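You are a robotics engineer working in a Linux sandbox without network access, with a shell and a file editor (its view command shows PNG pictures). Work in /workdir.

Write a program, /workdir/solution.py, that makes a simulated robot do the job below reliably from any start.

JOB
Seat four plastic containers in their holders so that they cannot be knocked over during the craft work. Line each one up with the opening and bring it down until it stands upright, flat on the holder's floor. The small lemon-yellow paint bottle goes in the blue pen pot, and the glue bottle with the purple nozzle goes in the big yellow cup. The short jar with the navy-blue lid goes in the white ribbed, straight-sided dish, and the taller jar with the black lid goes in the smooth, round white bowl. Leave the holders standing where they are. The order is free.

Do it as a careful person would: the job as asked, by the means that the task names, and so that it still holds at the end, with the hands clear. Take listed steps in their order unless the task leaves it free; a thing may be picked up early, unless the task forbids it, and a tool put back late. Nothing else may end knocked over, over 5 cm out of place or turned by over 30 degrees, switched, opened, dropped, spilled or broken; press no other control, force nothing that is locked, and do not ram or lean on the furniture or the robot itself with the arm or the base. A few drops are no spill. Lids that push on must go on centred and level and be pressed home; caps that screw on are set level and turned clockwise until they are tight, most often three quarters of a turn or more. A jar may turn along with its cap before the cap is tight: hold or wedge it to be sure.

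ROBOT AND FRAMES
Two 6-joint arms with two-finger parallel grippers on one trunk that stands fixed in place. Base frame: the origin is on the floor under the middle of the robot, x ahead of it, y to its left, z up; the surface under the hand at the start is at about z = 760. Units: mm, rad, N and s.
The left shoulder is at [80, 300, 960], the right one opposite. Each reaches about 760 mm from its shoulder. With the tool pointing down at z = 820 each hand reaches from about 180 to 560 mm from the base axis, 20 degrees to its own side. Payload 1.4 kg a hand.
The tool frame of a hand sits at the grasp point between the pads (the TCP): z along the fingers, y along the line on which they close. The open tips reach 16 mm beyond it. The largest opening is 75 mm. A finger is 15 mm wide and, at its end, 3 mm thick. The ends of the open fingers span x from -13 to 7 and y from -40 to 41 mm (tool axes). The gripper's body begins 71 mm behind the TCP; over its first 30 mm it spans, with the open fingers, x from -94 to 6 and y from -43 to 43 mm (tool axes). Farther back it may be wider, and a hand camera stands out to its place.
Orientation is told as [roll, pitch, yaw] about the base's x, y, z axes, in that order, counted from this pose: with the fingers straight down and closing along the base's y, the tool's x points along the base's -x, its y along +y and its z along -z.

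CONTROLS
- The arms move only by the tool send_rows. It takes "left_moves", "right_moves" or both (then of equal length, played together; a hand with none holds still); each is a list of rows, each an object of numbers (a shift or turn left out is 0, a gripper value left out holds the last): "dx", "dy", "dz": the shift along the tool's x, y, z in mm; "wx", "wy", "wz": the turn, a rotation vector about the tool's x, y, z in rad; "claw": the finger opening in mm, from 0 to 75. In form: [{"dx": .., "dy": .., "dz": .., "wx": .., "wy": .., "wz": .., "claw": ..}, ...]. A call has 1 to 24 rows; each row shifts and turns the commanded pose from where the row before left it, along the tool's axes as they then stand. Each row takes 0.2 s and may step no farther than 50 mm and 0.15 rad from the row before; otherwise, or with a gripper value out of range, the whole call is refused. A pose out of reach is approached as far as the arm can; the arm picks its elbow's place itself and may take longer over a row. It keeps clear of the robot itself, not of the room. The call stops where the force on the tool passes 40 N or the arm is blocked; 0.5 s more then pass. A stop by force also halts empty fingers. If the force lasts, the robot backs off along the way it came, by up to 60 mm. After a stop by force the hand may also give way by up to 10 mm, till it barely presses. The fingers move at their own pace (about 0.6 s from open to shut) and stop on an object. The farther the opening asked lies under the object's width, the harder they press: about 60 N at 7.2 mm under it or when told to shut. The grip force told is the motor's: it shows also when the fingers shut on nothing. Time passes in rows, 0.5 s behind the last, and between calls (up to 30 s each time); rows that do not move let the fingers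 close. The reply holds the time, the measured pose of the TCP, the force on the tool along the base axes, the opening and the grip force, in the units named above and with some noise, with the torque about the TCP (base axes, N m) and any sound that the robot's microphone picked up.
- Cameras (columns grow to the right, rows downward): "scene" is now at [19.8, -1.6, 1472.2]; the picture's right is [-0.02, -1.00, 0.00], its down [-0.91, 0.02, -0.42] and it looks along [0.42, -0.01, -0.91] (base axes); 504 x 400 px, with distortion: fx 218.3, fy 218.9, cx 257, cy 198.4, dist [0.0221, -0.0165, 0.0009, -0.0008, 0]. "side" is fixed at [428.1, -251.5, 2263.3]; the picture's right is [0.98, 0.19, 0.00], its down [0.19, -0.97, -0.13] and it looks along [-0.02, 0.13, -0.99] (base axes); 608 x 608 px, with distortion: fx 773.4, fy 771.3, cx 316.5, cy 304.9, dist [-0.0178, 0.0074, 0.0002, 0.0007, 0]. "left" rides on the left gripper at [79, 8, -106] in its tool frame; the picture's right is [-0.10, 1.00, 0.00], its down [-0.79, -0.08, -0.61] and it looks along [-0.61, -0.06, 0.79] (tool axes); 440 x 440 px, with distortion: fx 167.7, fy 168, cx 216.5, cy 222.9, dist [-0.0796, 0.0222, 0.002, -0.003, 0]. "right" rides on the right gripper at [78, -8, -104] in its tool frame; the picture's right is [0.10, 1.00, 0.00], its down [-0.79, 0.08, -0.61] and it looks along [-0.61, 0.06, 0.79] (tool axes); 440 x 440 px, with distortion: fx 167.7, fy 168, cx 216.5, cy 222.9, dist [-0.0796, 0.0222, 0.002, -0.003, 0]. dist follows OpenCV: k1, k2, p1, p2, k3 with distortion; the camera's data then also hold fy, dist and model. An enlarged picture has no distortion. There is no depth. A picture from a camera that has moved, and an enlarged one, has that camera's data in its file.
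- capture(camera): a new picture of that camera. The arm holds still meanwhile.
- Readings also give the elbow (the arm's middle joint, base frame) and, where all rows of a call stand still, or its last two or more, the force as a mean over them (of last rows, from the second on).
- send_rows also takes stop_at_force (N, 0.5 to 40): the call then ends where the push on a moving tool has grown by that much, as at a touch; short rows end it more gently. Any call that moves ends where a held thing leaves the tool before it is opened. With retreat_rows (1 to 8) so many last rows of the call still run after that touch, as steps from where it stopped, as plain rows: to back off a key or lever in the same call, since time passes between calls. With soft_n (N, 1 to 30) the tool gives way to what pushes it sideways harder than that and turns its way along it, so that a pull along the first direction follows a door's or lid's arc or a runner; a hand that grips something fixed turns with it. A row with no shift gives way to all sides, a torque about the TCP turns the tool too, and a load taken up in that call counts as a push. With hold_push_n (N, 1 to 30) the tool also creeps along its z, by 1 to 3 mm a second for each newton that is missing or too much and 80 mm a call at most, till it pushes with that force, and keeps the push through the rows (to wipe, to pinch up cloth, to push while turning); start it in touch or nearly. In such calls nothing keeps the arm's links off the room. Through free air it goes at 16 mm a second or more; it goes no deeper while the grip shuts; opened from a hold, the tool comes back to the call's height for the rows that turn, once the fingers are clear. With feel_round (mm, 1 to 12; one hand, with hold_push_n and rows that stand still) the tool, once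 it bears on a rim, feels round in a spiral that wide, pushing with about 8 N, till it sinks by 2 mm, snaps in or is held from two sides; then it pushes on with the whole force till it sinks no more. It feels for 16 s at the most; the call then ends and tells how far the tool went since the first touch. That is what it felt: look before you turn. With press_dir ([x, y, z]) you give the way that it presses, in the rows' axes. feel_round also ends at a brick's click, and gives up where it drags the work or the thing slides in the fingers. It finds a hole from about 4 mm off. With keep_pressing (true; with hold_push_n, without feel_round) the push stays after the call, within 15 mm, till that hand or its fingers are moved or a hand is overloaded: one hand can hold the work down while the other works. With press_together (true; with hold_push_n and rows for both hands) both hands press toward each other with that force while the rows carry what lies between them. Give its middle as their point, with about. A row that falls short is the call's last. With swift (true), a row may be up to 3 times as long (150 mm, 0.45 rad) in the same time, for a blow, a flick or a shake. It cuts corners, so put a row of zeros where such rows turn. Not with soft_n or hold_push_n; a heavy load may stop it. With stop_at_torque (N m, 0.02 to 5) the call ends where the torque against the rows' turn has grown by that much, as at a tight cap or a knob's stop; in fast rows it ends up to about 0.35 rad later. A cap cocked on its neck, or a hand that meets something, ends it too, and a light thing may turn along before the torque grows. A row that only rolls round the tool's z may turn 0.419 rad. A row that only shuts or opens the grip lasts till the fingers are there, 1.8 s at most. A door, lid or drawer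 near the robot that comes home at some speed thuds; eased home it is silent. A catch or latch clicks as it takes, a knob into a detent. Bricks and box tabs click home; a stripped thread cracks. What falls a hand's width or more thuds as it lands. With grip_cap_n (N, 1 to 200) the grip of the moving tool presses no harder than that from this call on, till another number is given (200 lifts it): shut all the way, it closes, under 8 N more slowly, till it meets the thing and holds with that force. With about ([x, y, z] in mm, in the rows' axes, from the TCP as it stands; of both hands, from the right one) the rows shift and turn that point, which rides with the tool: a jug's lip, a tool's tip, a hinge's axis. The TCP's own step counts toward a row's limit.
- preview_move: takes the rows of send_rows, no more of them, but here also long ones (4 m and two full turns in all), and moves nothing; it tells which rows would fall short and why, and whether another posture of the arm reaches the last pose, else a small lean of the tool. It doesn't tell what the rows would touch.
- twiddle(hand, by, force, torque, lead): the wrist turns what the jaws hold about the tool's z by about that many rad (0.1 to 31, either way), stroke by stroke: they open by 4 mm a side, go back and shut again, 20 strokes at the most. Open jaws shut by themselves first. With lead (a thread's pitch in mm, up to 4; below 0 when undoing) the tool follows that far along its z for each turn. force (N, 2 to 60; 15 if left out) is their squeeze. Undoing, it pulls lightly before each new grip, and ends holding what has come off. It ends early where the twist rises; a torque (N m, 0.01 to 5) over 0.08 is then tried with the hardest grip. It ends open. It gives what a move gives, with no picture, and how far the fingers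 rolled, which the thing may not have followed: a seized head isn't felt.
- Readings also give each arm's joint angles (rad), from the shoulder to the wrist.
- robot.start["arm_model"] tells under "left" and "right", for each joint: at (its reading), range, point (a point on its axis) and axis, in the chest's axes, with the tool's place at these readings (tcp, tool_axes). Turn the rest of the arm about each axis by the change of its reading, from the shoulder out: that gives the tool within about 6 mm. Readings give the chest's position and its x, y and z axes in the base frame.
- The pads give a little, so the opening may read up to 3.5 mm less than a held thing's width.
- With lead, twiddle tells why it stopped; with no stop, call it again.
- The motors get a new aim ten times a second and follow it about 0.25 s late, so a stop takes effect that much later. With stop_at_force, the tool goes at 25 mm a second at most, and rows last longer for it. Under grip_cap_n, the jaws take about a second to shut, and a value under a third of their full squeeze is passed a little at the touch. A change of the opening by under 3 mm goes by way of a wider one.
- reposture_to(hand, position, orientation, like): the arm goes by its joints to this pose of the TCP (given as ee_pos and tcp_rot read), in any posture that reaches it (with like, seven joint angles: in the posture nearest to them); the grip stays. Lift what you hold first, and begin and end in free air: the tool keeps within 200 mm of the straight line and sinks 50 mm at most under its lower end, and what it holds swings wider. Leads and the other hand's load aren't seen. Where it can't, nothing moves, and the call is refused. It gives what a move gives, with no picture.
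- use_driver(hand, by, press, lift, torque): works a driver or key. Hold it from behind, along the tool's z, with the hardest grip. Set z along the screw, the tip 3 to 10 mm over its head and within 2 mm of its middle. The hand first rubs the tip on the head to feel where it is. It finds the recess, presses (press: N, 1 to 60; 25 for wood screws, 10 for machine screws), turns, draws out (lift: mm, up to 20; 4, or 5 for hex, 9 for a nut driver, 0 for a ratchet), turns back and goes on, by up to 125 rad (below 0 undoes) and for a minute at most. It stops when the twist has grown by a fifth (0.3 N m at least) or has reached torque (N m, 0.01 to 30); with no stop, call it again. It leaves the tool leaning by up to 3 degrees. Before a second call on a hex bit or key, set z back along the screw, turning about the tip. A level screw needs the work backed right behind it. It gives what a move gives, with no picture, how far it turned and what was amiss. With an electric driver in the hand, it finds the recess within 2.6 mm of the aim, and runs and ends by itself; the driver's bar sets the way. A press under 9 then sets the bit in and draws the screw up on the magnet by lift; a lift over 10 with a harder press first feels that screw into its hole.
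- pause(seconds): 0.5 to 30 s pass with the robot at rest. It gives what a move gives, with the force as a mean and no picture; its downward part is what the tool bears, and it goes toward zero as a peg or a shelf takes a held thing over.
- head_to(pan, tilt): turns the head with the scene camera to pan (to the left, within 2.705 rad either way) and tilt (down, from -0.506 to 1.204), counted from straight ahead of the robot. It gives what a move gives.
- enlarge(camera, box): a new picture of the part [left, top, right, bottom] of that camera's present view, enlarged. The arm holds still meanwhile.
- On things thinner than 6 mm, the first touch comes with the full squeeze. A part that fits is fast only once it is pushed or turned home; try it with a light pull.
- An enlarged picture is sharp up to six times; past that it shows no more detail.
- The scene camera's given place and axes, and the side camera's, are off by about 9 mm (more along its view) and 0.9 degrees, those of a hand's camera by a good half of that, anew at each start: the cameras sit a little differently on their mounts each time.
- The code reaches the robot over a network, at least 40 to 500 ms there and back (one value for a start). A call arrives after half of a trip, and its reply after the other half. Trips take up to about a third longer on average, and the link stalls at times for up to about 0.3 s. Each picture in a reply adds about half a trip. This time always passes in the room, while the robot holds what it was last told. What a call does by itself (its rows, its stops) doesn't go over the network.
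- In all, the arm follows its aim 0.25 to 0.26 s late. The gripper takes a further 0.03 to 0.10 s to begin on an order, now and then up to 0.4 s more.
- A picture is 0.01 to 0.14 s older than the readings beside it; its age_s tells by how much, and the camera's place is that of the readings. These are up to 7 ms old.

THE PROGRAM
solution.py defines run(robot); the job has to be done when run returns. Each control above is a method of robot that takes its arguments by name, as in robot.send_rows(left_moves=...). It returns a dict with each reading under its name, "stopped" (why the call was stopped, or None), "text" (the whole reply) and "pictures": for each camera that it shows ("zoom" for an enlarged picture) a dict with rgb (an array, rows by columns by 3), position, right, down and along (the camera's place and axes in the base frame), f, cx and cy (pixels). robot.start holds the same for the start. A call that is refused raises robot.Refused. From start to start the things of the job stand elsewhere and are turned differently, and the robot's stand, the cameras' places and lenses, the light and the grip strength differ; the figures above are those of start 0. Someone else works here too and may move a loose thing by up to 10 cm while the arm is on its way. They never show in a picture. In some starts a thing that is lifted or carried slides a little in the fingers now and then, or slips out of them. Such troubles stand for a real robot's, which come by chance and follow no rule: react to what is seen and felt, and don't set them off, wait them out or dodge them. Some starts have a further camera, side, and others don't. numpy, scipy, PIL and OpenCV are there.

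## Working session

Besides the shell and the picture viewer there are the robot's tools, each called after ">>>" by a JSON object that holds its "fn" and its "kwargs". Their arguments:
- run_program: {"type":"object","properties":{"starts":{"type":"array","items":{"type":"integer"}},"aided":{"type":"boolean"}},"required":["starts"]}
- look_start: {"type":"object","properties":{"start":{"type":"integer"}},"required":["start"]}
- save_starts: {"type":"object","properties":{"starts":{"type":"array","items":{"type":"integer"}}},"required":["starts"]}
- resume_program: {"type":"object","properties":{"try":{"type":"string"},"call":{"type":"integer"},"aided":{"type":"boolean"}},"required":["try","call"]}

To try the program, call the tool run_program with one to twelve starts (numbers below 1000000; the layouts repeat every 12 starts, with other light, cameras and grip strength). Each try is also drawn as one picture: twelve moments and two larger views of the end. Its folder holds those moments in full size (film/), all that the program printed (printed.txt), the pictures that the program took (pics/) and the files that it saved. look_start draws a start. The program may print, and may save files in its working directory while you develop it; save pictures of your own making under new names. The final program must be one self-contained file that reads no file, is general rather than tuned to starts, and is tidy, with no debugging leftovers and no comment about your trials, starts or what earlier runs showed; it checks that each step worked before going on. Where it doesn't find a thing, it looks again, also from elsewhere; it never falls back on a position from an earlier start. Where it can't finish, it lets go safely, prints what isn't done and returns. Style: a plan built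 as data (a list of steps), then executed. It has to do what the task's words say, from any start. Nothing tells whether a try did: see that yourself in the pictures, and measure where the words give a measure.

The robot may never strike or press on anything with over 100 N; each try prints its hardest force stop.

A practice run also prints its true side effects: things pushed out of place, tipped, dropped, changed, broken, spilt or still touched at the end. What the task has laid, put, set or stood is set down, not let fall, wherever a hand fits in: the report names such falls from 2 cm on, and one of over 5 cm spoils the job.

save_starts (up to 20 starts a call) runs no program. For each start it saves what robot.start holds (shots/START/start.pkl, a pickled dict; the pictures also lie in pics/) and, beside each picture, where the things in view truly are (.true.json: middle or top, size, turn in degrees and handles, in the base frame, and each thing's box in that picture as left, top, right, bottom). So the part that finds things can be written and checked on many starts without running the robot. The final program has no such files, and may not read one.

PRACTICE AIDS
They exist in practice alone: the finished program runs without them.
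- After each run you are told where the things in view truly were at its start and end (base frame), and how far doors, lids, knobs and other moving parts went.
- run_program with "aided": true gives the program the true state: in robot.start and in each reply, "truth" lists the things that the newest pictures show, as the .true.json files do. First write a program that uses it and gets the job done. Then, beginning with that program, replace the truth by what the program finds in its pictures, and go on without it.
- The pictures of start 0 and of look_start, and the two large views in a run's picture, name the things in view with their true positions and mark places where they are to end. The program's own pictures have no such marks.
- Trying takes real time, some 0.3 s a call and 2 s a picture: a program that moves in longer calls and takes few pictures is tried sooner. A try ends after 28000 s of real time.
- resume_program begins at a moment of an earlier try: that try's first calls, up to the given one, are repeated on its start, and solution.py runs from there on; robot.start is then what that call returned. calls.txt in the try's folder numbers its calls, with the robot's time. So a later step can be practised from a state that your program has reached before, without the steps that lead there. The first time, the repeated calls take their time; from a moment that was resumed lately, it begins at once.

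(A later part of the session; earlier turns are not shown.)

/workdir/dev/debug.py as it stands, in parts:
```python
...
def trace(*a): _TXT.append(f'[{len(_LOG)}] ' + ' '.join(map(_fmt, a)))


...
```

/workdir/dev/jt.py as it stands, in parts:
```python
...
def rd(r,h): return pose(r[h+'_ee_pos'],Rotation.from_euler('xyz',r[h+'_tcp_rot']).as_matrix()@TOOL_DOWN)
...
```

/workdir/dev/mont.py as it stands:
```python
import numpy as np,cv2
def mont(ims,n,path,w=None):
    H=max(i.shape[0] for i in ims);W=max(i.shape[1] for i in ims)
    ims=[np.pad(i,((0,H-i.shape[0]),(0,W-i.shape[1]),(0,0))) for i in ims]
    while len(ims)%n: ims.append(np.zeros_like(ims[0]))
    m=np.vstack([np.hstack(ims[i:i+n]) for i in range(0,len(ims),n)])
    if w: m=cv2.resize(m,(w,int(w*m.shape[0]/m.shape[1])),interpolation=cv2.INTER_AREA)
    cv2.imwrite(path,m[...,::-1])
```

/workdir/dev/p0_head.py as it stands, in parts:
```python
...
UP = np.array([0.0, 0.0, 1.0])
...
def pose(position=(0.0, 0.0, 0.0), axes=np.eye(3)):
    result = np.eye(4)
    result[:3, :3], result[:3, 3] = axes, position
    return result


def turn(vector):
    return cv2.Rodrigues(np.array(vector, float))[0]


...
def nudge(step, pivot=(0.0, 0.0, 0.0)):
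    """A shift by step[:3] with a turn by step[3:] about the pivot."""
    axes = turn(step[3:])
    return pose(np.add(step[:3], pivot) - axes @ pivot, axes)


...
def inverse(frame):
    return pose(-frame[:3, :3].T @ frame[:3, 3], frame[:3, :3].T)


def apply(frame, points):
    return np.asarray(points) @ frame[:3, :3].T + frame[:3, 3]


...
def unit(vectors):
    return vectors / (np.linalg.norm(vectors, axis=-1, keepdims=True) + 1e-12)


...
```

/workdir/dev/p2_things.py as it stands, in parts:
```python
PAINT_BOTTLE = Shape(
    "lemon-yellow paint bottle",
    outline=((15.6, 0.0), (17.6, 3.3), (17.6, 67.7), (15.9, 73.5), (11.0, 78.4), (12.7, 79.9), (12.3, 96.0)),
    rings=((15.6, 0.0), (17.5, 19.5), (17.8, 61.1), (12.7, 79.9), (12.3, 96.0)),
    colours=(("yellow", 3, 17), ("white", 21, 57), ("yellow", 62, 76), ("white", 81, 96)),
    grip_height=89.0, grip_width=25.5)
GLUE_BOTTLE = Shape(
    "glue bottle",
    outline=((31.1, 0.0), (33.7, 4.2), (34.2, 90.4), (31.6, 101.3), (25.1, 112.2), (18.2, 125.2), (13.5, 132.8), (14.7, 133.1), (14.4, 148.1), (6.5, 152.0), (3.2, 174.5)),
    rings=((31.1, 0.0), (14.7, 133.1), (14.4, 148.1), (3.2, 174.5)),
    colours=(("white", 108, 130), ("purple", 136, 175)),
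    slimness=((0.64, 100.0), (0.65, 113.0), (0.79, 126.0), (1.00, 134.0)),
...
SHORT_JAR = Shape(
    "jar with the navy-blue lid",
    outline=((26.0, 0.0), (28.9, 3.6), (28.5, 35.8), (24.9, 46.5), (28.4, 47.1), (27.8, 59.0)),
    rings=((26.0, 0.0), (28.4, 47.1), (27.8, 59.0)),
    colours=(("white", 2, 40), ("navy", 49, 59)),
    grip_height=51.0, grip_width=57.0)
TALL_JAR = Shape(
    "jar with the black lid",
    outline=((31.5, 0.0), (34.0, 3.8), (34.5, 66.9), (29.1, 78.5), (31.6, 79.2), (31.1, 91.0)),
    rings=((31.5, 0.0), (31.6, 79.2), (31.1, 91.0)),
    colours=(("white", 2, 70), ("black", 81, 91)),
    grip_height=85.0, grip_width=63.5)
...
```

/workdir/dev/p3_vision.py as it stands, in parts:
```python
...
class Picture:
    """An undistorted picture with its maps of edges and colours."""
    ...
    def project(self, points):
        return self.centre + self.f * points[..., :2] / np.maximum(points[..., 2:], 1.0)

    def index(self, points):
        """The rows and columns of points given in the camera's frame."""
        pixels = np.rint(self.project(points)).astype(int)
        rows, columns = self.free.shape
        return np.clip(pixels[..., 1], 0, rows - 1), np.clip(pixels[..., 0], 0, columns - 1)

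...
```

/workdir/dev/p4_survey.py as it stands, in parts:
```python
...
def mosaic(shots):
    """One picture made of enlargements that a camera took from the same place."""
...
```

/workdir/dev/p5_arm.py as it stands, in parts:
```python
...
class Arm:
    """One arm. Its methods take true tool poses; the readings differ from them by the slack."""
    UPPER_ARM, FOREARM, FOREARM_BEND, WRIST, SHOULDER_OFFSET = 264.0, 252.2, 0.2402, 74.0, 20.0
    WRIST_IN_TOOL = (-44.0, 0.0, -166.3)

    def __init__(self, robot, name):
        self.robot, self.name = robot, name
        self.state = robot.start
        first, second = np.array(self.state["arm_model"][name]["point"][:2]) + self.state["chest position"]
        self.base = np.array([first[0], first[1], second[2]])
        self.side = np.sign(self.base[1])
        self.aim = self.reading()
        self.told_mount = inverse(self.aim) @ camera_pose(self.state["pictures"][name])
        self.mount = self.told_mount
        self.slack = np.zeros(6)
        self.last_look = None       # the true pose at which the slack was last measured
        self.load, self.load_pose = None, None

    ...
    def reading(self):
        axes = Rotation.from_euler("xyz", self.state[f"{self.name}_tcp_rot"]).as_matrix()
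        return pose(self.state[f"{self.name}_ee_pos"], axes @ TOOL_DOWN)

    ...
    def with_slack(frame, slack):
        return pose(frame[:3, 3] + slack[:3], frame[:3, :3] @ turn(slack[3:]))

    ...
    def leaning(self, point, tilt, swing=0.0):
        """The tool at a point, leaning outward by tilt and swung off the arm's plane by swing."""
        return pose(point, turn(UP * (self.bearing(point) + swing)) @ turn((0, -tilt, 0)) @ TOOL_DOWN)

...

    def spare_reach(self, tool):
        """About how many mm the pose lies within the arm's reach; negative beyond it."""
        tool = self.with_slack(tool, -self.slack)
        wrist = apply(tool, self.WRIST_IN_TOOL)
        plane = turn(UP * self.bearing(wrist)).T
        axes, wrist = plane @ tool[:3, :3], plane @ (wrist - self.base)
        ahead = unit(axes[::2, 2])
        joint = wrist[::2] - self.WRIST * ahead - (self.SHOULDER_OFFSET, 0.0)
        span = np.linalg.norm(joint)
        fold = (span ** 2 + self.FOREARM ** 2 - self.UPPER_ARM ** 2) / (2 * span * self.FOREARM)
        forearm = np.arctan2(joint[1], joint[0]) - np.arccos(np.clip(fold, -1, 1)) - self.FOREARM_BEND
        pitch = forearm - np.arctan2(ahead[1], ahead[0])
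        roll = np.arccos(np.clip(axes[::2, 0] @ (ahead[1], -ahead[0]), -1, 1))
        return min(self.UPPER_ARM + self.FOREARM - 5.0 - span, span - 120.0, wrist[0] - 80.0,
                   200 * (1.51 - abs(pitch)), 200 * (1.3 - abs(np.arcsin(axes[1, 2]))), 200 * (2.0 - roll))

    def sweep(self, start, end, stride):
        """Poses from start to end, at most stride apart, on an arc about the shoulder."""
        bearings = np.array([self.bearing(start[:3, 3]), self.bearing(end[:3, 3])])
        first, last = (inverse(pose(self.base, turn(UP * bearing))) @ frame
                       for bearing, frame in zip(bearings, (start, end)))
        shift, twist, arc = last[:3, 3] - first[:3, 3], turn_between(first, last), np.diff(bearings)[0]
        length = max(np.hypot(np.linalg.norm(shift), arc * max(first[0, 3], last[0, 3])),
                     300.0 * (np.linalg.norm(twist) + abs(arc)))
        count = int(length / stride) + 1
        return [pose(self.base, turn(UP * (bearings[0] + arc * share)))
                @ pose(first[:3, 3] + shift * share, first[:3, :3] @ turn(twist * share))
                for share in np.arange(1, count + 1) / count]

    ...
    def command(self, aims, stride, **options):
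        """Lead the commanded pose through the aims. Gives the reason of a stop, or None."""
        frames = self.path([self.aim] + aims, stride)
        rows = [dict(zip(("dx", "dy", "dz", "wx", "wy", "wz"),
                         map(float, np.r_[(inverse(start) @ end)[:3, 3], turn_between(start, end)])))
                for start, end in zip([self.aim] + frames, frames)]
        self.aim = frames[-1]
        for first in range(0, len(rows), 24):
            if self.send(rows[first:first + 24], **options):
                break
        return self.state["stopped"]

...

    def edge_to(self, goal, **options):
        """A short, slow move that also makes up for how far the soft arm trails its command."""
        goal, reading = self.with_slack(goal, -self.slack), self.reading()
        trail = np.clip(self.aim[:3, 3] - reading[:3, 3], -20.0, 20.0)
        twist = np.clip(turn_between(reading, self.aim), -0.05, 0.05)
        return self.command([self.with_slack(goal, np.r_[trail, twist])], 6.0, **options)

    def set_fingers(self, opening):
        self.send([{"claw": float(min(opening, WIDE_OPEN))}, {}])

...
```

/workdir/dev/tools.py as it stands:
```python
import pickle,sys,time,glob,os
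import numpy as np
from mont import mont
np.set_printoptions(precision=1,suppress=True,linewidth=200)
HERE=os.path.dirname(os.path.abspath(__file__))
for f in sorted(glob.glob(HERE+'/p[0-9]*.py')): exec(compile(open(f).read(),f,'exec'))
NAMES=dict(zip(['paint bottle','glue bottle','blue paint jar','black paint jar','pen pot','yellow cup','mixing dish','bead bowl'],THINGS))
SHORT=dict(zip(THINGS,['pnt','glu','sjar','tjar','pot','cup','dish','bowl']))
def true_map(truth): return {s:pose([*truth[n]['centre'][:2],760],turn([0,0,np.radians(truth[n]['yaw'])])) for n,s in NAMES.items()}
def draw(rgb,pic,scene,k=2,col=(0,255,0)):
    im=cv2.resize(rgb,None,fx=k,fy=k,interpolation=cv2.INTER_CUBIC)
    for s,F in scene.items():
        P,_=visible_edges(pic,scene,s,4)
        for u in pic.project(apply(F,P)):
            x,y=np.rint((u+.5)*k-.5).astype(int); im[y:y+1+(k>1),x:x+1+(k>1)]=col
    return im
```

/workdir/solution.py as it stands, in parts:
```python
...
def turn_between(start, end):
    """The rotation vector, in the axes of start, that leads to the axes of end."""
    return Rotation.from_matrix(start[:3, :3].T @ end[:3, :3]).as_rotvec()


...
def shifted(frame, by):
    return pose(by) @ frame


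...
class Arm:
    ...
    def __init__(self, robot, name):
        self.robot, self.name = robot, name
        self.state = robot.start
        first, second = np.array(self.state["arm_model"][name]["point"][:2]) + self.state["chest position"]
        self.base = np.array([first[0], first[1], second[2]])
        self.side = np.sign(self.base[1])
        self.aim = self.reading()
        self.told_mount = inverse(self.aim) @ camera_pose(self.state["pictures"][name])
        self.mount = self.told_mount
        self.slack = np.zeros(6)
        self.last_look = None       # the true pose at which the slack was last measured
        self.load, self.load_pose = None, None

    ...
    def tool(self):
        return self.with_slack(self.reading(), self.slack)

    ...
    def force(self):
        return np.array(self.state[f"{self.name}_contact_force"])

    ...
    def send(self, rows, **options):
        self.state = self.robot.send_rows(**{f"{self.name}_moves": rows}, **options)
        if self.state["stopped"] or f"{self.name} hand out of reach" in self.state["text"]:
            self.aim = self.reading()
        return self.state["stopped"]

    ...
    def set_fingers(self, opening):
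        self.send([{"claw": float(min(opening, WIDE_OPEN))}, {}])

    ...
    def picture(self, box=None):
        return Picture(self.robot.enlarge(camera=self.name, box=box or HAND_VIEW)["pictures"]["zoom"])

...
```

View /workdir/v/a.png

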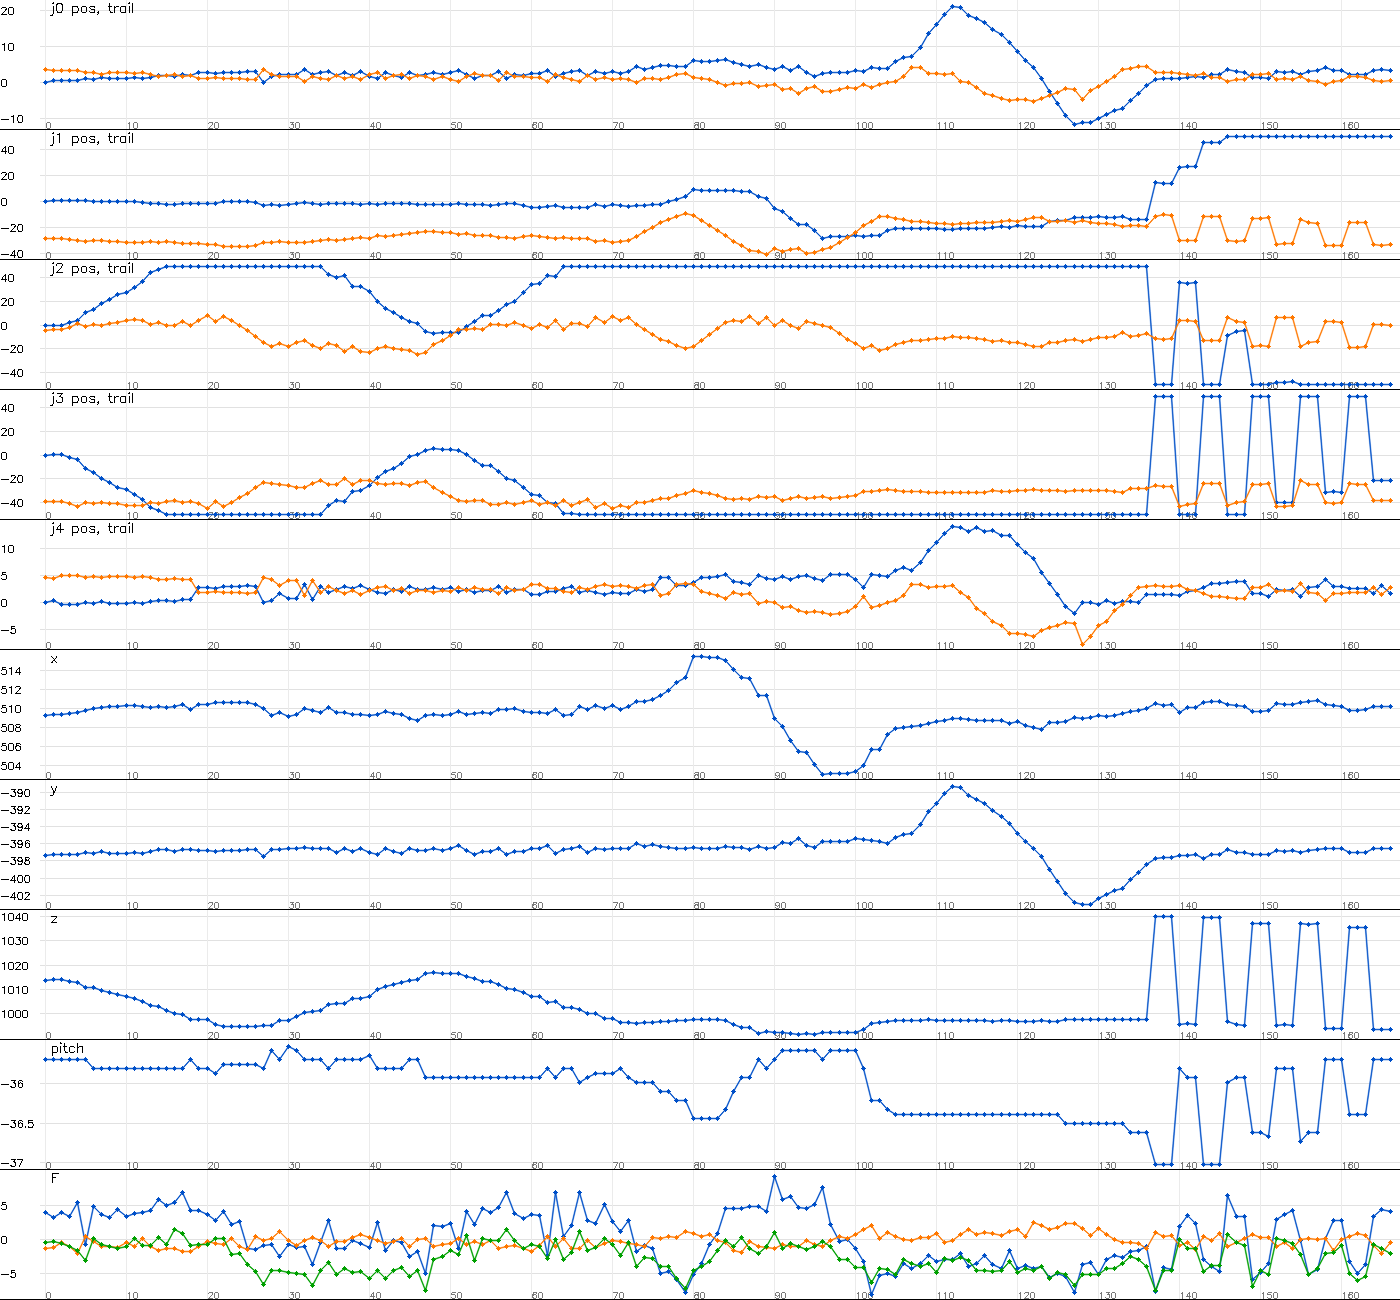

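```bash
cd /workdir/dev; python3 - <<'E'
import re
s=open('p5_arm.py').read()
a=s.index('    def spare_reach(self, tool):');b=s.index('    def sweep(self')
s=s[:a]+'''    def solve(self, frame):
        """The joint angles that give a reading, and the span from the shoulder to the wrist."""
        wrist = apply(frame, self.WRIST_IN_TOOL)
        bearing = self.bearing(wrist)
        plane = turn(UP * bearing).T
        axes, wrist = plane @ frame[:3, :3], plane @ (wrist - self.base)
        ahead = unit(axes[::2, 2])
        x, z = wrist[::2] - self.WRIST * ahead - (self.SHOULDER_OFFSET, 0.0)
        span = np.hypot(x, z)
        upper, lower = (np.arccos(min((span ** 2 + near ** 2 - far ** 2) / (2 * span * near), 1.0))
                        for near, far in ((self.UPPER_ARM, self.FOREARM), (self.FOREARM, self.UPPER_ARM)))
        pitch = np.arctan2(z, x) - lower - self.FOREARM_BEND - np.arctan2(ahead[1], ahead[0])
        across = (ahead[1], -ahead[0]) @ axes[::2]
        return np.array([bearing, -np.arctan2(z, x) - upper, upper + lower, pitch,
                         np.arcsin(axes[1, 2]), np.arctan2(-across[1], across[0])]), span

    def angles(self, frame):
        return self.solve(frame)[0]

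    def frame_at(self, angles):
        """The reading that belongs to the joint angles."""
        frame = pose(self.base)
        lengths = (0.0, self.SHOULDER_OFFSET, self.UPPER_ARM, self.FOREARM, self.WRIST, 0.0)
        bends = (0.0, 0.0, 0.0, self.FOREARM_BEND, 0.0, 0.0)
        for length, axis, angle in zip(lengths, np.eye(3)[[2, 1, 1, 1, 2, 0]], angles + bends):
            frame = frame @ pose((length, 0.0, 0.0), turn(axis * angle))
        return frame @ pose(axes=turn((0.0, np.pi / 2, 0.0))) @ inverse(pose(self.WRIST_IN_TOOL))

    def spare_reach(self, tool):
        """About how many mm the pose lies within the arm's reach; negative beyond it."""
        frame = self.with_slack(tool, -self.slack)
        angles, span = self.solve(frame)
        outward = np.linalg.norm((apply(frame, self.WRIST_IN_TOOL) - self.base)[:2])
        return min(self.UPPER_ARM + self.FOREARM - 5.0 - span, span - 120.0, outward - 80.0,
                   200 * min(self.WRIST_RANGE - abs(angles[3:])))

'''+s[b:]
s=s.replace('''    WRIST_IN_TOOL = (-44.0, 0.0, -166.3)
''','''    WRIST_IN_TOOL = (-44.0, 0.0, -166.3)
    WRIST_RANGE = np.array([1.51, 1.3, 2.0])
    PLAY = np.array([0.003, 0.010, 0.009, 0.007, 0.004, 0.003])     # the dead band that friction gives each joint
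    STIFFNESS = np.array([80e3, 80e3, 80e3, 10e3, 10e3, 10e3])      # N mm / rad
''')
s=s.replace('''        self.slack = np.zeros(6)
''','''        self.slack = np.zeros(6)
        self.wound = np.zeros(6)    # where in its dead band each joint's command stands
''')
s=s.replace('''        self.aim = frames[-1]
        for first''','''        for step in np.diff([self.angles(frame) for frame in [self.aim] + frames], axis=0):
            self.wound = np.clip(self.wound + step, -self.PLAY, self.PLAY)
        self.aim = frames[-1]
        for first''')
a=s.index('    def edge_to(self');b=s.index('    def set_fingers')
s=s[:a]+'''    def sag(self, weight):
        """How far the joints give under a weight in the hand."""
        angles = self.angles(self.reading())
        levers = [(self.frame_at(angles + step) - self.frame_at(angles))[2, 3] / 0.001 for step in 0.001 * np.eye(6)]
        return -weight * np.array(levers) / self.STIFFNESS

    def edge_to(self, goal, taking=0.0, **options):
        """A short, slow move that allows for the joints' friction and for a weight that is being taken up."""
        step = self.angles(self.with_slack(goal, -self.slack)) - self.angles(self.reading())
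        winding = (np.sign(step) * self.PLAY - self.wound) * np.minimum(abs(step) / 0.003, 1.0)
        braced = self.angles(self.aim) + winding - self.sag(taking)
        return self.command([self.frame_at(braced), self.frame_at(braced + step)], 6.0, **options)

'''+s[b:]
open('p5_arm.py','w').write(s)
E
python3 - <<'E'
from jt import *
st,L,_=pickle.load(open('../runs/006_start0/log.pkl','rb'))
class R: start=st
a=Arm(R,'right')
np.set_printoptions(precision=3)
for n,k,r in L[::6]:
    if n=='send_rows':
        F=rd(r,'right');q=a.angles(F);print(q,np.array(r['right_joint angles'])[[0,1,3,4,5,6]],abs(a.frame_at(q)-F).max())
F=a.leaning([500,-200,850],.7,.8)@nudge([0,0,0,.1,.1,.1]);print(a.angles(F),abs(a.frame_at(a.angles(F))-F).max())
E
for r in 003_start3 003_start6; do python3 jt.py ../runs/$r/log.pkl | cut -c1-95 | head -24; done
```

```text
[ 0.004 -1.102  1.39   1.055  0.005 -0.006] [ 0.003  0.469  1.63   1.056  1.566 -0.005] 7.412381819449365e-11
[ 0.601 -1.443  1.732  0.42  -0.042 -0.06 ] [ 0.6    0.127  1.972  0.421  1.613 -0.061] 6.002665031701326e-11
[ 0.615 -1.433  1.799  0.315 -0.049 -0.065] [ 0.614  0.136  2.042  0.314  1.62  -0.065] 5.877609510207549e-11
[-0.219 -1.237  0.978  0.947 -0.012 -0.054] [-0.218  0.335  1.216  0.949  1.583 -0.054] 5.934452929068357e-11
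[-0.194 -1.255  1.241  0.714 -0.041 -0.054] [-0.194  0.318  1.48   0.716  1.613 -0.054] 5.991296347929165e-11
[-0.178 -1.253  1.19   0.764 -0.064 -0.053] [-0.178  0.318  1.431  0.764  1.634 -0.054] 6.002665031701326e-11
[-0.18  -1.255  1.393  0.555 -0.063 -0.054] [-0.18   0.316  1.635  0.555  1.635 -0.054] 5.95719029661268e-11
[-0.186 -1.255  1.394  0.552 -0.052 -0.057] [-0.185  0.316  1.635  0.552  1.623 -0.058] 5.95719029661268e-11
[ 0.142 -1.073  1.543  0.382  0.379 -0.654] 7.059952622512355e-11Traceback (most recent call last):
  File "/workdir/dev/jt.py", line 27, in <module>
    for h,i,mv,tr,tau,r in rows(sys.argv[1]): print(h[0],'%3d'%i,np.clip(mv*1000,-999,999),tr*1000,tau*10)
                           ~~~~^^^^^^^^^^^^^
  File "/workdir/dev/jt.py", line 14, in rows
    aim=rd(st,h);prev=aim
  File "/workdir/dev/jt.py", line 10, in rd
    def rd(r,h): return pose(r[h+'_ee_pos'],Rotation.from_euler('xyz',r[h+'_tcp_rot']).as_matrix()@TOOL_DOWN)
                             ~^^^^^^^^^^^^^
KeyError: 'left_ee_pos'
Traceback (most recent call last):
  File "/workdir/dev/jt.py", line 27, in <module>
    for h,i,mv,tr,tau,r in rows(sys.argv[1]): print(h[0],'%3d'%i,np.clip(mv*1000,-999,999),tr*1000,tau*10)
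                           ~~~~^^^^^^^^^^^^^
  File "/workdir/dev/jt.py", line 14, in rows
    aim=rd(st,h);prev=aim
  File "/workdir/dev/jt.py", line 10, in rd
    def rd(r,h): return pose(r[h+'_ee_pos'],Rotation.from_euler('xyz',r[h+'_tcp_rot']).as_matrix()@TOOL_DOWN)
                             ~^^^^^^^^^^^^^
KeyError: 'left_ee_pos'
```

```bash
cd /workdir/dev; cat > aimat.py <<'E'
from jt import *
st,L,_=pickle.load(open(sys.argv[1]+'/log.pkl','rb'));h=sys.argv[3]
aim=rd(st,h)
for n,k,r in L[:int(sys.argv[2])]:
    for m in k.get(h+'_moves',[]): aim=aim@pose([m.get(a,0) for a in ('dx','dy','dz')],turn([m.get(a,0) for a in ('wx','wy','wz')]))
print('AIM=np.array(%r)'%aim.tolist())
E
cat p[0-5]*.py > ../solution.py; python3 aimat.py ../runs/006_start0 58 right >> ../solution.py; cat >> ../solution.py <<'E'
def run(robot):
    a=Arm(robot,'right');a.aim=AIM;a.state=robot.pause(seconds=.5)
    g=a.reading()
    def tr(): return [(t['centre'],t['tilt'],t['foot_top_z'][0]) for t in a.state['truth'] if t['name'] in('glue bottle','yellow cup')]
    for i in range(22):
        goal=shifted(g,UP*(a.reading()[2,3]-g[2,3]-3))
        a.edge_to(goal)
        trace((a.reading()-g)[:3,3],np.degrees(turn_between(g,a.reading())),(a.aim-a.reading())[:3,3],a.force(),tr())
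        if (a.aim-a.reading())[2,3]<0: break
    a.picture()
    a.command([a.reading()],6.0)
    trace((a.reading()-g)[:3,3],np.degrees(turn_between(g,a.reading())),(a.aim-a.reading())[:3,3],a.force(),tr())
    a.set_fingers(45)
    a.state=robot.pause(seconds=1);trace(tr())
    a.picture()
E
cat debug.py >> ../solution.py; sed -i 's/self.told_mount = inverse(self.aim) @ camera_pose(self.state\["pictures"\]\[name\])/self.told_mount = np.eye(4)/; s/        self.state = robot.start$/        self.state = {**robot.start, **robot.pause(seconds=.5)}/' ../solution.py
```

```text
(no output)
```

>>> {"fn": "resume_program", "kwargs": {"try": "006_start0", "call": 58, "aided": true}}

```text
start 0: the program ran to its end; ended at 102 s after 17 calls; force stops 0; side effects: none; picture: runs/008_start0/film.png
truly, at the start (base frame, mm): paint bottle middle [423.0, 22.0, 806.0], turned 131.0 degrees; pen pot middle [552.0, -121.0, 809.0], turned 76.0 degrees; blue paint jar middle [430.0, 130.0, 788.0], turned -90.0 degrees; mixing dish middle [549.0, 76.0, 783.0], turned 47.0 degrees; glue bottle middle [390.0, -71.0, 847.0], turned 177.0 degrees; yellow cup middle [514.0, -398.0, 835.0], turned 78.0 degrees; black paint jar middle [408.0, 361.0, 804.0], turned -92.0 degrees; bead bowl middle [575.0, 293.0, 785.0], turned -85.0 degrees; black paint lid middle [408.0, 361.0, 845.0], turned -92.0 degrees; blue paint lid middle [430.0, 130.0, 813.0], turned -90.0 degrees; bottle cap middle [423.0, 22.0, 848.0], turned 131.0 degrees; small wooden heart middle [679.0, 410.0, 763.0], turned -80.0 degrees; pine plaque middle [730.0, 270.0, 766.0], turned -90.0 degrees; wooden star middle [743.0, 476.0, 763.0], turned -70.0 degrees; fine brush middle [749.0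, 141.0, 764.0], turned -2.0 degrees; slatted wooden heart middle [829.0, -218.0, 764.0], turned 154.0 degrees
truly, at the end (base frame, mm): paint bottle middle [423.0, 22.0, 806.0], turned 131.0 degrees; pen pot middle [552.0, -121.0, 809.0], turned 76.0 degrees; blue paint jar middle [430.0, 130.0, 788.0], turned -90.0 degrees; mixing dish middle [549.0, 76.0, 783.0], turned 47.0 degrees; glue bottle middle [517.0, -398.0, 884.0], turned 130.0 degrees; yellow cup middle [518.0, -398.0, 835.0], turned 78.0 degrees; black paint jar middle [408.0, 361.0, 804.0], turned -92.0 degrees; bead bowl middle [575.0, 293.0, 785.0], turned -85.0 degrees; black paint lid middle [408.0, 361.0, 845.0], turned -92.0 degrees; paint-stained paper middle [837.0, -313.0, 760.0], its own corners [[660.0, -81.0, 760.0], [660.0, -545.0, 760.0], [1015.0, -544.0, 760.0], [1015.0, -81.0, 760.0]], 100% lying open; slatted wooden heart middle [829.0, -218.0, 764.0], turned 154.0 degrees; emery board middle [757.0, -698.0, 764.0], turned -154.0 degrees; bottle cap middle [423.0, 22.0, 848.0], turned 131.0 degrees
```

```bash
cd /workdir; grep -v TRUE runs/008_start0/trace.txt
```

```text
[3] [ 1.3 -0.4 -3.5] [-0.  -0.5  0. ] [ 9.3 -1.9  8.8] [0.5 0.  0.1] [([516.0, -398.0, 901.0], 1, 813.0), ([514.0, -398.0, 835.0], 0, 760.0)]
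[4] [ 0.5  0.3 -8. ] [-0.2  0.1 -0.1] [ 8.6 -2.1  8.9] [ 0.2 -0.4 -0.2] [([515.0, -397.0, 897.0], 0, 809.0), ([514.0, -398.0, 835.0], 0, 760.0)]
[5] [-0.2  0.1 -9.9] [-0.3  0.2 -0.1] [ 9.2 -2.4 11.4] [ 1.1  0.3 -1.1] [([514.0, -397.0, 895.0], 0, 807.0), ([514.0, -398.0, 835.0], 0, 760.0)]
[6] [ -0.3  -0.3 -13.6] [ 0.4  0.1 -0.2] [ 9.6 -1.8 12.2] [ 0.8  0.9 -0.7] [([513.0, -399.0, 891.0], 0, 803.0), ([514.0, -398.0, 835.0], 0, 760.0)]
[7] [ -0.6  -0.3 -18. ] [-0.1 -0.2  0.1] [10.1 -2.1 11.1] [ 2.5  0.7 -0.8] [([514.0, -397.0, 887.0], 0, 799.0), ([514.0, -398.0, 835.0], 0, 760.0)]
[8] [ -0.3  -0.5 -20.5] [ 0.3 -0.1  0.2] [10.5 -1.  10. ] [ 3.5 -0.4  1.2] [([514.0, -398.0, 884.0], 0, 797.0), ([514.0, -398.0, 835.0], 0, 760.0)]
[9] [  0.5   0.4 -20.8] [-0.1 -0.1 -0.3] [10.3 -0.4  7.3] [-1.9  1.2  0.6] [([514.0, -398.0, 884.0], 0, 797.0), ([515.0, -398.0, 835.0], 0, 760.0)]
[10] [  1.9  -0.4 -21.2] [ 0.2 -0.5  0.1] [ 8.2 -1.3  4.6] [-3.8  2.2  0.5] [([516.0, -398.0, 884.0], 1, 796.0), ([517.0, -398.0, 835.0], 0, 760.0)]
[11] [  2.1  -0.1 -21.3] [-0.1 -0.6 -0. ] [ 4.9 -0.6  0.9] [1.5 0.3 1.3] [([517.0, -398.0, 884.0], 1, 796.0), ([518.0, -398.0, 835.0], 0, 760.0)]
[12] [  1.9  -0.5 -21.7] [ 0.1 -0.6  0.1] [ 1.5 -0.5 -2.4] [-1.7  1.   0.3] [([517.0, -398.0, 884.0], 1, 796.0), ([518.0, -398.0, 835.0], 0, 760.0)]
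[14] [  1.9  -0.1 -21.6] [-0.1 -0.6 -0. ] [ 0.  -0.4 -0.1] [1.  0.4 1.3] [([517.0, -398.0, 884.0], 1, 796.0), ([518.0, -398.0, 835.0], 0, 760.0)]
[16] [([517.0, -398.0, 884.0], 1, 796.0), ([518.0, -398.0, 835.0], 0, 760.0)]
```

```bash
cd /workdir; python3 -c "
import cv2
a=cv2.imread('start0/pics/000_scene.png');print(a.shape)
b=cv2.imread('runs/008_start0/film.png');print(b.shape)
"; ls runs/008_start0/pics | tail -5
```

```text
(400, 504, 3)
(1000, 1280, 3)
072_zoom.png
088_zoom.json
088_zoom.png
092_zoom.json
092_zoom.png
```

View /workdir/runs/008_start0/film.png

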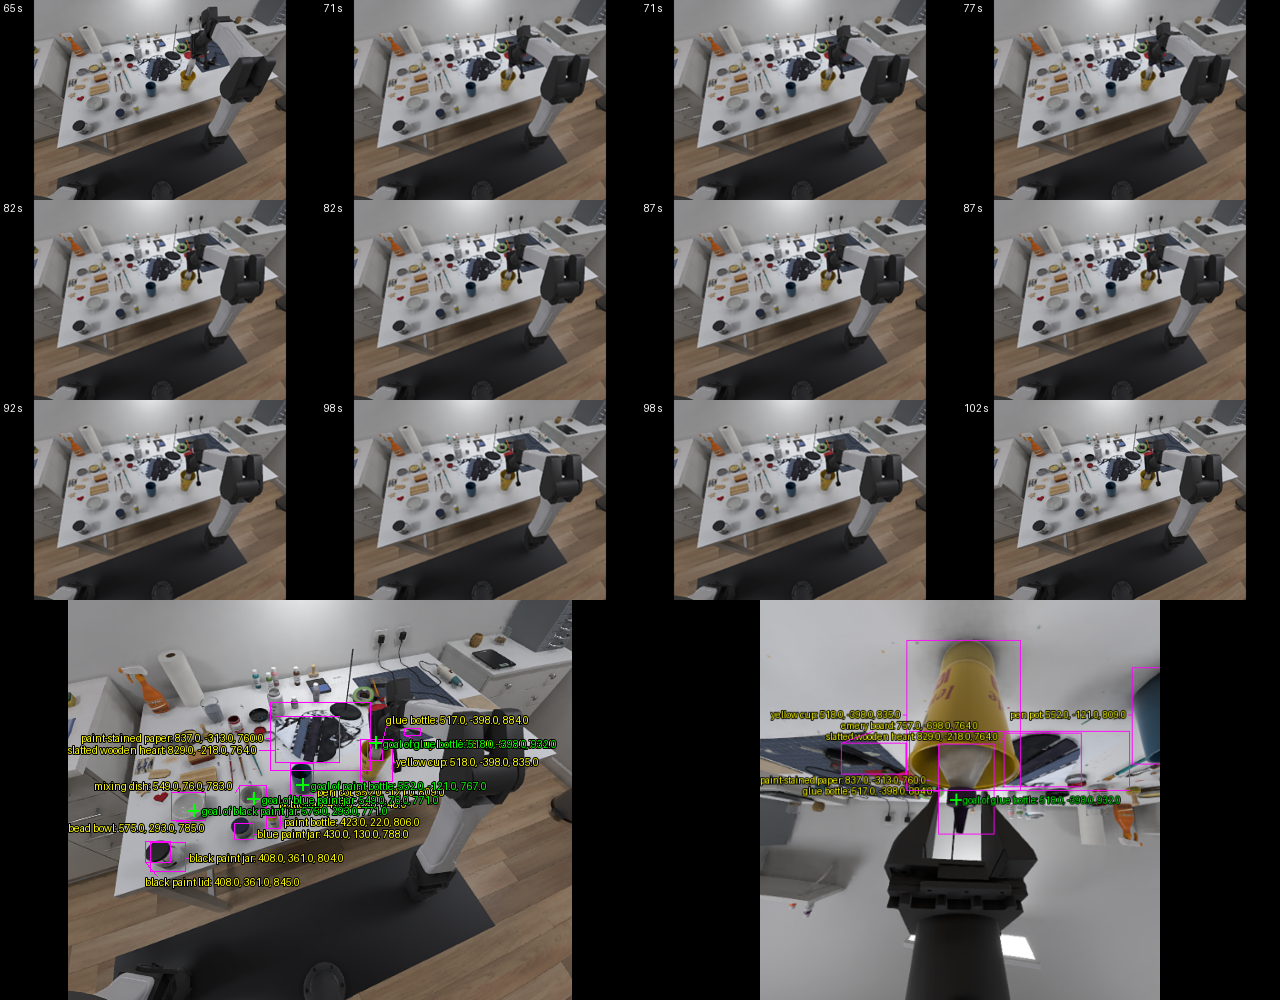

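```bash
cd /workdir/dev; python3 - <<'E'
from tools import *
st,L,F=pickle.load(open('../runs/006_start0/log.pkl','rb'))
ims=[]
for n,free,sc,su in F:
    if n in (34,42):
        shot=L[n-1][2]['pictures']['zoom'];pic=Picture(shot)
        im=(255*np.clip(shot['rgb']/160,0,1)**.55).astype(np.uint8);k=5
        im=cv2.resize(im,None,fx=k,fy=k,interpolation=cv2.INTER_CUBIC);i2=im.copy()
        a=np.linspace(0,6.28,60)
        for r,z,c in((33,7,(0,255,0)),(35,36,(255,0,0)),(56,151,(0,0,255))):
            for u in pic.project(apply(sc['cup'],np.c_[r*np.cos(a),r*np.sin(a),z+0*a])): cv2.circle(i2,tuple(np.rint((u+.5)*k).astype(int).tolist()),2,c,-1)
        ims.append((im if n==34 else i2)[0:1100,750:1650])
mont(ims,2,'../v/a.png',1400)
E
```

```text
(no output)
```

View /workdir/v/a.png

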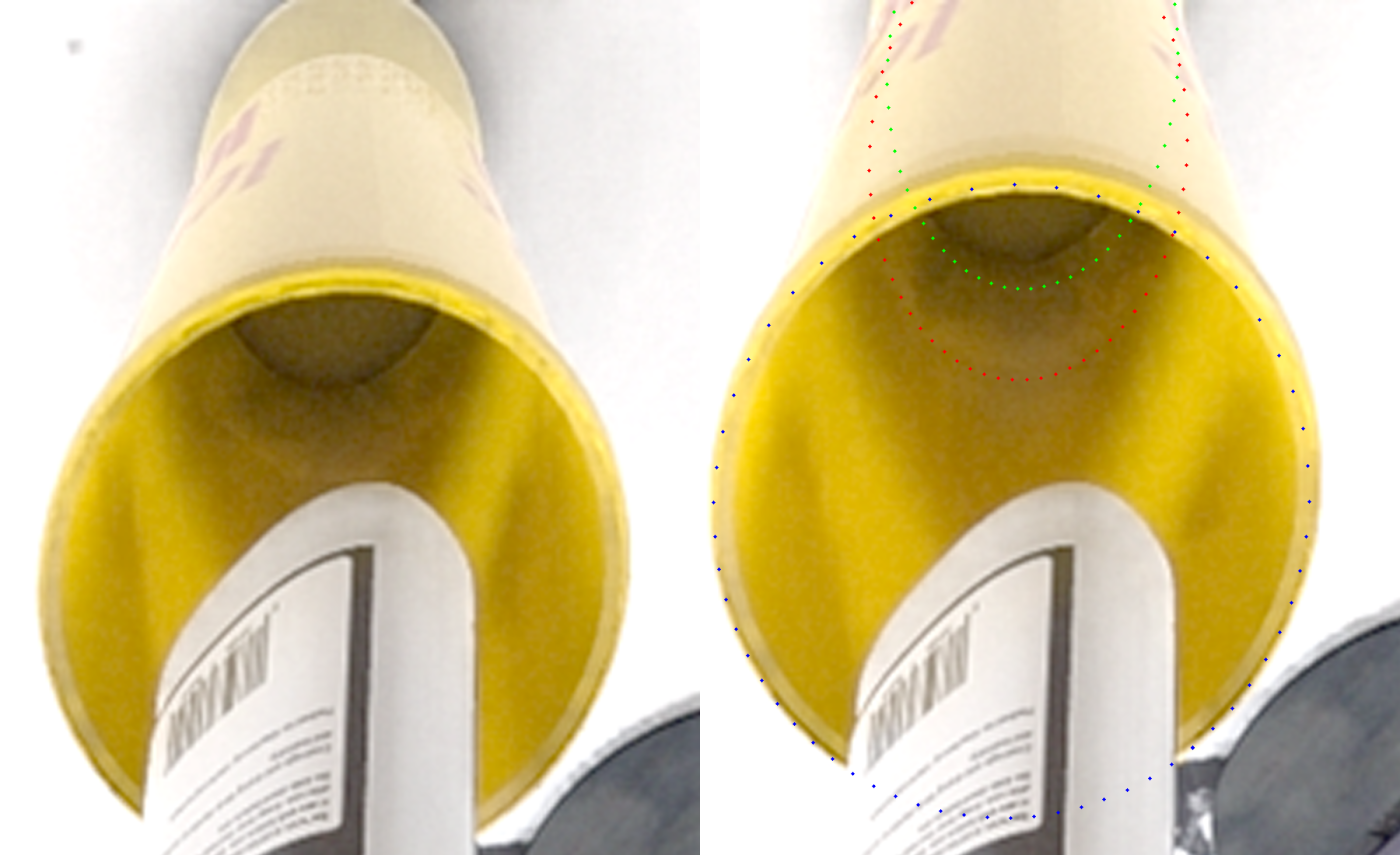

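```bash
cd /workdir/dev; cat p[0-5]*.py > ../solution.py; python3 aimat.py ../runs/006_start0 58 right >> ../solution.py; cat >> ../solution.py <<'E'
def run(robot):
    a=Arm(robot,'right');a.aim=AIM;a.state=robot.pause(seconds=.5)
    a.slack=np.r_[-1,-7.3,9.9,np.radians([-2,-2.9,5.4])]
    g=a.tool();piv=apply(g,[0,0,7]);z0=g[2,3]
    def T(n): return [t for t in a.state['truth'] if t['name']==n][0]
    def tr(): return [(T(n)['centre'][:2],T(n)['tilt'],T(n)['yaw'],T(n)['foot_top_z'][0]) for n in('glue bottle','yellow cup')]
    off=np.zeros(3)
    for yaw in (-15,-30,-45,-60,-75,0,15,30,45,60,75,90):
        G=lambda z:shifted(nudge([0,0,0,0,0,np.radians(yaw)],piv)@g,off+UP*z)
        if a.spare_reach(G(0))<0: continue
        a.edge_to(shifted(a.tool(),UP*(z0+15-a.tool()[2,3])),taking=1.0)
        a.edge_to(G(15))
        for z in (10,0,-10):
            a.edge_to(G(z));off[:2]+=.7*(np.array(T('yellow cup')['centre'])-T('glue bottle')['centre']+(a.tool()-G(z))[:3,3])[:2]
        zs=[a.tool()[2,3]]
        for i in range(22):
            a.edge_to(G(zs[-1]-z0-3));zs.append(a.tool()[2,3])
            if len(zs)>3 and zs[-4]-zs[-1]<2: break
        trace(yaw,zs[-1]-z0,tr())
    for F in (5,10,20):
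        a.send([{}]*10,hold_push_n=F,press_dir=list(map(float,-a.tool()[2,:3])))
        trace('push',F,a.force(),tr())
    a.picture()
E
cat debug.py >> ../solution.py; sed -i 's/self.told_mount = inverse(self.aim) @ camera_pose(self.state\["pictures"\]\[name\])/self.told_mount = np.eye(4)/; s/        self.state = robot.start$/        self.state = {**robot.start, **robot.pause(seconds=.5)}/' ../solution.py
```

```text
(no output)
```

>>> {"fn": "resume_program", "kwargs": {"try": "006_start0", "call": 58, "aided": true}}

```text
start 0: the program ran to its end; ended at 274 s after 120 calls; force stops 0; side effects: wood glue is still touched; picture: runs/009_start0/film.png
truly, at the start (base frame, mm): paint bottle middle [423.0, 22.0, 806.0], turned 131.0 degrees; pen pot middle [552.0, -121.0, 809.0], turned 76.0 degrees; blue paint jar middle [430.0, 130.0, 788.0], turned -90.0 degrees; mixing dish middle [549.0, 76.0, 783.0], turned 47.0 degrees; glue bottle middle [390.0, -71.0, 847.0], turned 177.0 degrees; yellow cup middle [514.0, -398.0, 835.0], turned 78.0 degrees; black paint jar middle [408.0, 361.0, 804.0], turned -92.0 degrees; bead bowl middle [575.0, 293.0, 785.0], turned -85.0 degrees; black paint lid middle [408.0, 361.0, 845.0], turned -92.0 degrees; blue paint lid middle [430.0, 130.0, 813.0], turned -90.0 degrees; bottle cap middle [423.0, 22.0, 848.0], turned 131.0 degrees; small wooden heart middle [679.0, 410.0, 763.0], turned -80.0 degrees; pine plaque middle [730.0, 270.0, 766.0], turned -90.0 degrees; wooden star middle [743.0, 476.0, 763.0], turned -70.0 degrees; fine brush middle [749.0, 141.0, 764.0], turned -2.0 degrees; slatted wooden heart middle [829.0, -218.0, 764.0], turned 154.0 degrees
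truly, at the end (base frame, mm): paint bottle middle [423.0, 22.0, 806.0], turned 131.0 degrees; pen pot middle [552.0, -121.0, 809.0], turned 76.0 degrees; blue paint jar middle [430.0, 130.0, 788.0], turned -90.0 degrees; mixing dish middle [549.0, 76.0, 783.0], turned 47.0 degrees; glue bottle middle [542.0, -377.0, 880.0], turned -163.0 degrees; yellow cup middle [549.0, -382.0, 835.0], turned 76.0 degrees; black paint jar middle [408.0, 361.0, 804.0], turned -92.0 degrees; bead bowl middle [575.0, 293.0, 785.0], turned -85.0 degrees; black paint lid middle [408.0, 361.0, 845.0], turned -92.0 degrees; paint-stained paper middle [837.0, -313.0, 760.0], its own corners [[660.0, -81.0, 760.0], [660.0, -545.0, 760.0], [1015.0, -544.0, 760.0], [1015.0, -81.0, 760.0]], 100% lying open; slatted wooden heart middle [829.0, -218.0, 764.0], turned 154.0 degrees; bottle cap middle [423.0, 22.0, 848.0], turned 131.0 degrees; emery board middle [757.0, -698.0, 764.0], turned -154.0 degrees
```

```bash
cd /workdir; grep -v TRUE runs/009_start0/trace.txt
```

```text
[14] -15 -21.30 [([517.0, -399.0], 1, 115.0, 795.0), ([517.0, -398.0], 0, 78.0, 760.0)]
[24] -30 -18.60 [([514.0, -392.0], 2, 100.0, 795.0), ([514.0, -389.0], 0, 78.0, 760.0)]
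[34] -45 -17.60 [([513.0, -387.0], 3, 84.0, 793.0), ([513.0, -383.0], 0, 77.0, 760.0)]
[44] -60 -15.90 [([516.0, -378.0], 5, 69.0, 792.0), ([516.0, -372.0], 0, 77.0, 760.0)]
[59] 0 -21.40 [([516.0, -372.0], 1, 130.0, 796.0), ([517.0, -371.0], 0, 76.0, 760.0)]
[70] 15 -22.10 [([515.0, -373.0], 2, 141.0, 795.0), ([517.0, -375.0], 0, 74.0, 760.0)]
[82] 30 -22.50 [([515.0, -376.0], 2, 156.0, 794.0), ([518.0, -377.0], 0, 73.0, 760.0)]
[94] 45 -23.20 [([520.0, -377.0], 3, 171.0, 793.0), ([524.0, -379.0], 0, 75.0, 760.0)]
[104] 60 -18.80 [([524.0, -378.0], 4, -177.0, 793.0), ([528.0, -381.0], 0, 75.0, 760.0)]
[116] 75 -18.80 [([527.0, -379.0], 5, -163.0, 792.0), ([532.0, -382.0], 0, 76.0, 760.0)]
[117] push 5 [0.9 0.1 6.2] [([527.0, -379.0], 5, -163.0, 791.0), ([532.0, -382.0], 0, 76.0, 760.0)]
[118] push 10 [ 2.4 -1.9  9.3] [([528.0, -379.0], 5, -163.0, 791.0), ([534.0, -382.0], 0, 76.0, 760.0)]
[119] push 20 [-0.4 -1.1 13.7] [([541.0, -377.0], 7, -163.0, 789.0), ([549.0, -382.0], 0, 76.0, 760.0)]
```

```bash
cd /workdir/dev; cat t2.py; python3 - <<'E'
from tools import *
ims=[]
for r in ['004_start9','005_start5','005_start8','005_start10','005_start11','006_start0']:
    d=pickle.load(open(f'../runs/{r}/log.pkl','rb'))
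    try: st,L=d[:2]; S=[x[2]['pictures']['zoom'] for x in L if x[0]=='enlarge' and x[1]['camera']=='scene']
    except Exception as e: print(r,e);continue
    print(r,len(S),[x[1] for x in L if x[0]=='head_to'])
    if len(S)<3: continue
    sh=mosaic(S[:3]);pic=Picture(sh);T=true_map({t['name']:t for t in st['truth']})
    for s in (PAINT_BOTTLE,GLUE_BOTTLE,SHORT_JAR,TALL_JAR):
        u=pic.project(apply(inverse(pic.camera)@T[s],UP*s.height/2)).astype(int)
        c=cv2.getRectSubPix(sh['rgb'].astype(np.uint8),(130,130),tuple(map(float,u)))
        ims.append(cv2.resize(c,None,fx=2,fy=2,interpolation=cv2.INTER_CUBIC))
print(sh['rgb'].shape,sh['f'])
mont(ims,4,'../v/a.png')
E
```

```text
from tools import *
ims=[]
for d in sorted(glob.glob('../runs/005*')):
    st,L,_=pickle.load(open(d+'/log.pkl','rb'))
    shots=[r['pictures']['zoom'] for n,k,r in L[-3:]]
    T={t['name']:t for r in [st]+[l[2] for l in L] for t in r.get('truth',[])};M=true_map(T)
    t0=time.time();m=mosaic(shots);pic=Picture(m);found={}
    for s in [YELLOW_CUP,PEN_POT,GLUE_BOTTLE,PAINT_BOTTLE,TALL_JAR,SHORT_JAR,ROUND_BOWL,RIBBED_DISH]:
        sc,F=scan(pic,pic.camera,s,{});su,F=pin_down(pic,pic.camera,s,F,found)
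        sc2,F2=scan(pic,pic.camera,s,{s:M[s]});su2,F2=pin_down(pic,pic.camera,s,F2,{})
        found[s]=F;print(SHORT[s],'%.2f %.2f'%(sc,su),(F-M[s])[:2,3],'second %.2f %.2f'%(sc2,su2),F2[:2,3])
    print(time.time()-t0,m['f'],m['rgb'].shape)
    ims.append(draw(m['rgb'].astype(np.uint8),pic,seen_from(pic.camera,found),1))
mont(ims[:2],1,'../v/a.png')
004_start9 0 []
005_start5 3 [{'pan': 0.0, 'tilt': 0.95}]
005_start8 3 [{'pan': 0.0, 'tilt': 0.95}]
005_start10 3 [{'pan': 0.0, 'tilt': 0.95}]
005_start11 3 [{'pan': 0.0, 'tilt': 0.95}]
006_start0 9 [{'pan': 0.0, 'tilt': 0.95}, {'pan': 0.35, 'tilt': 1.0}, {'pan': -0.35, 'tilt': 1.0}]
(396, 1231, 3) 662.2
```

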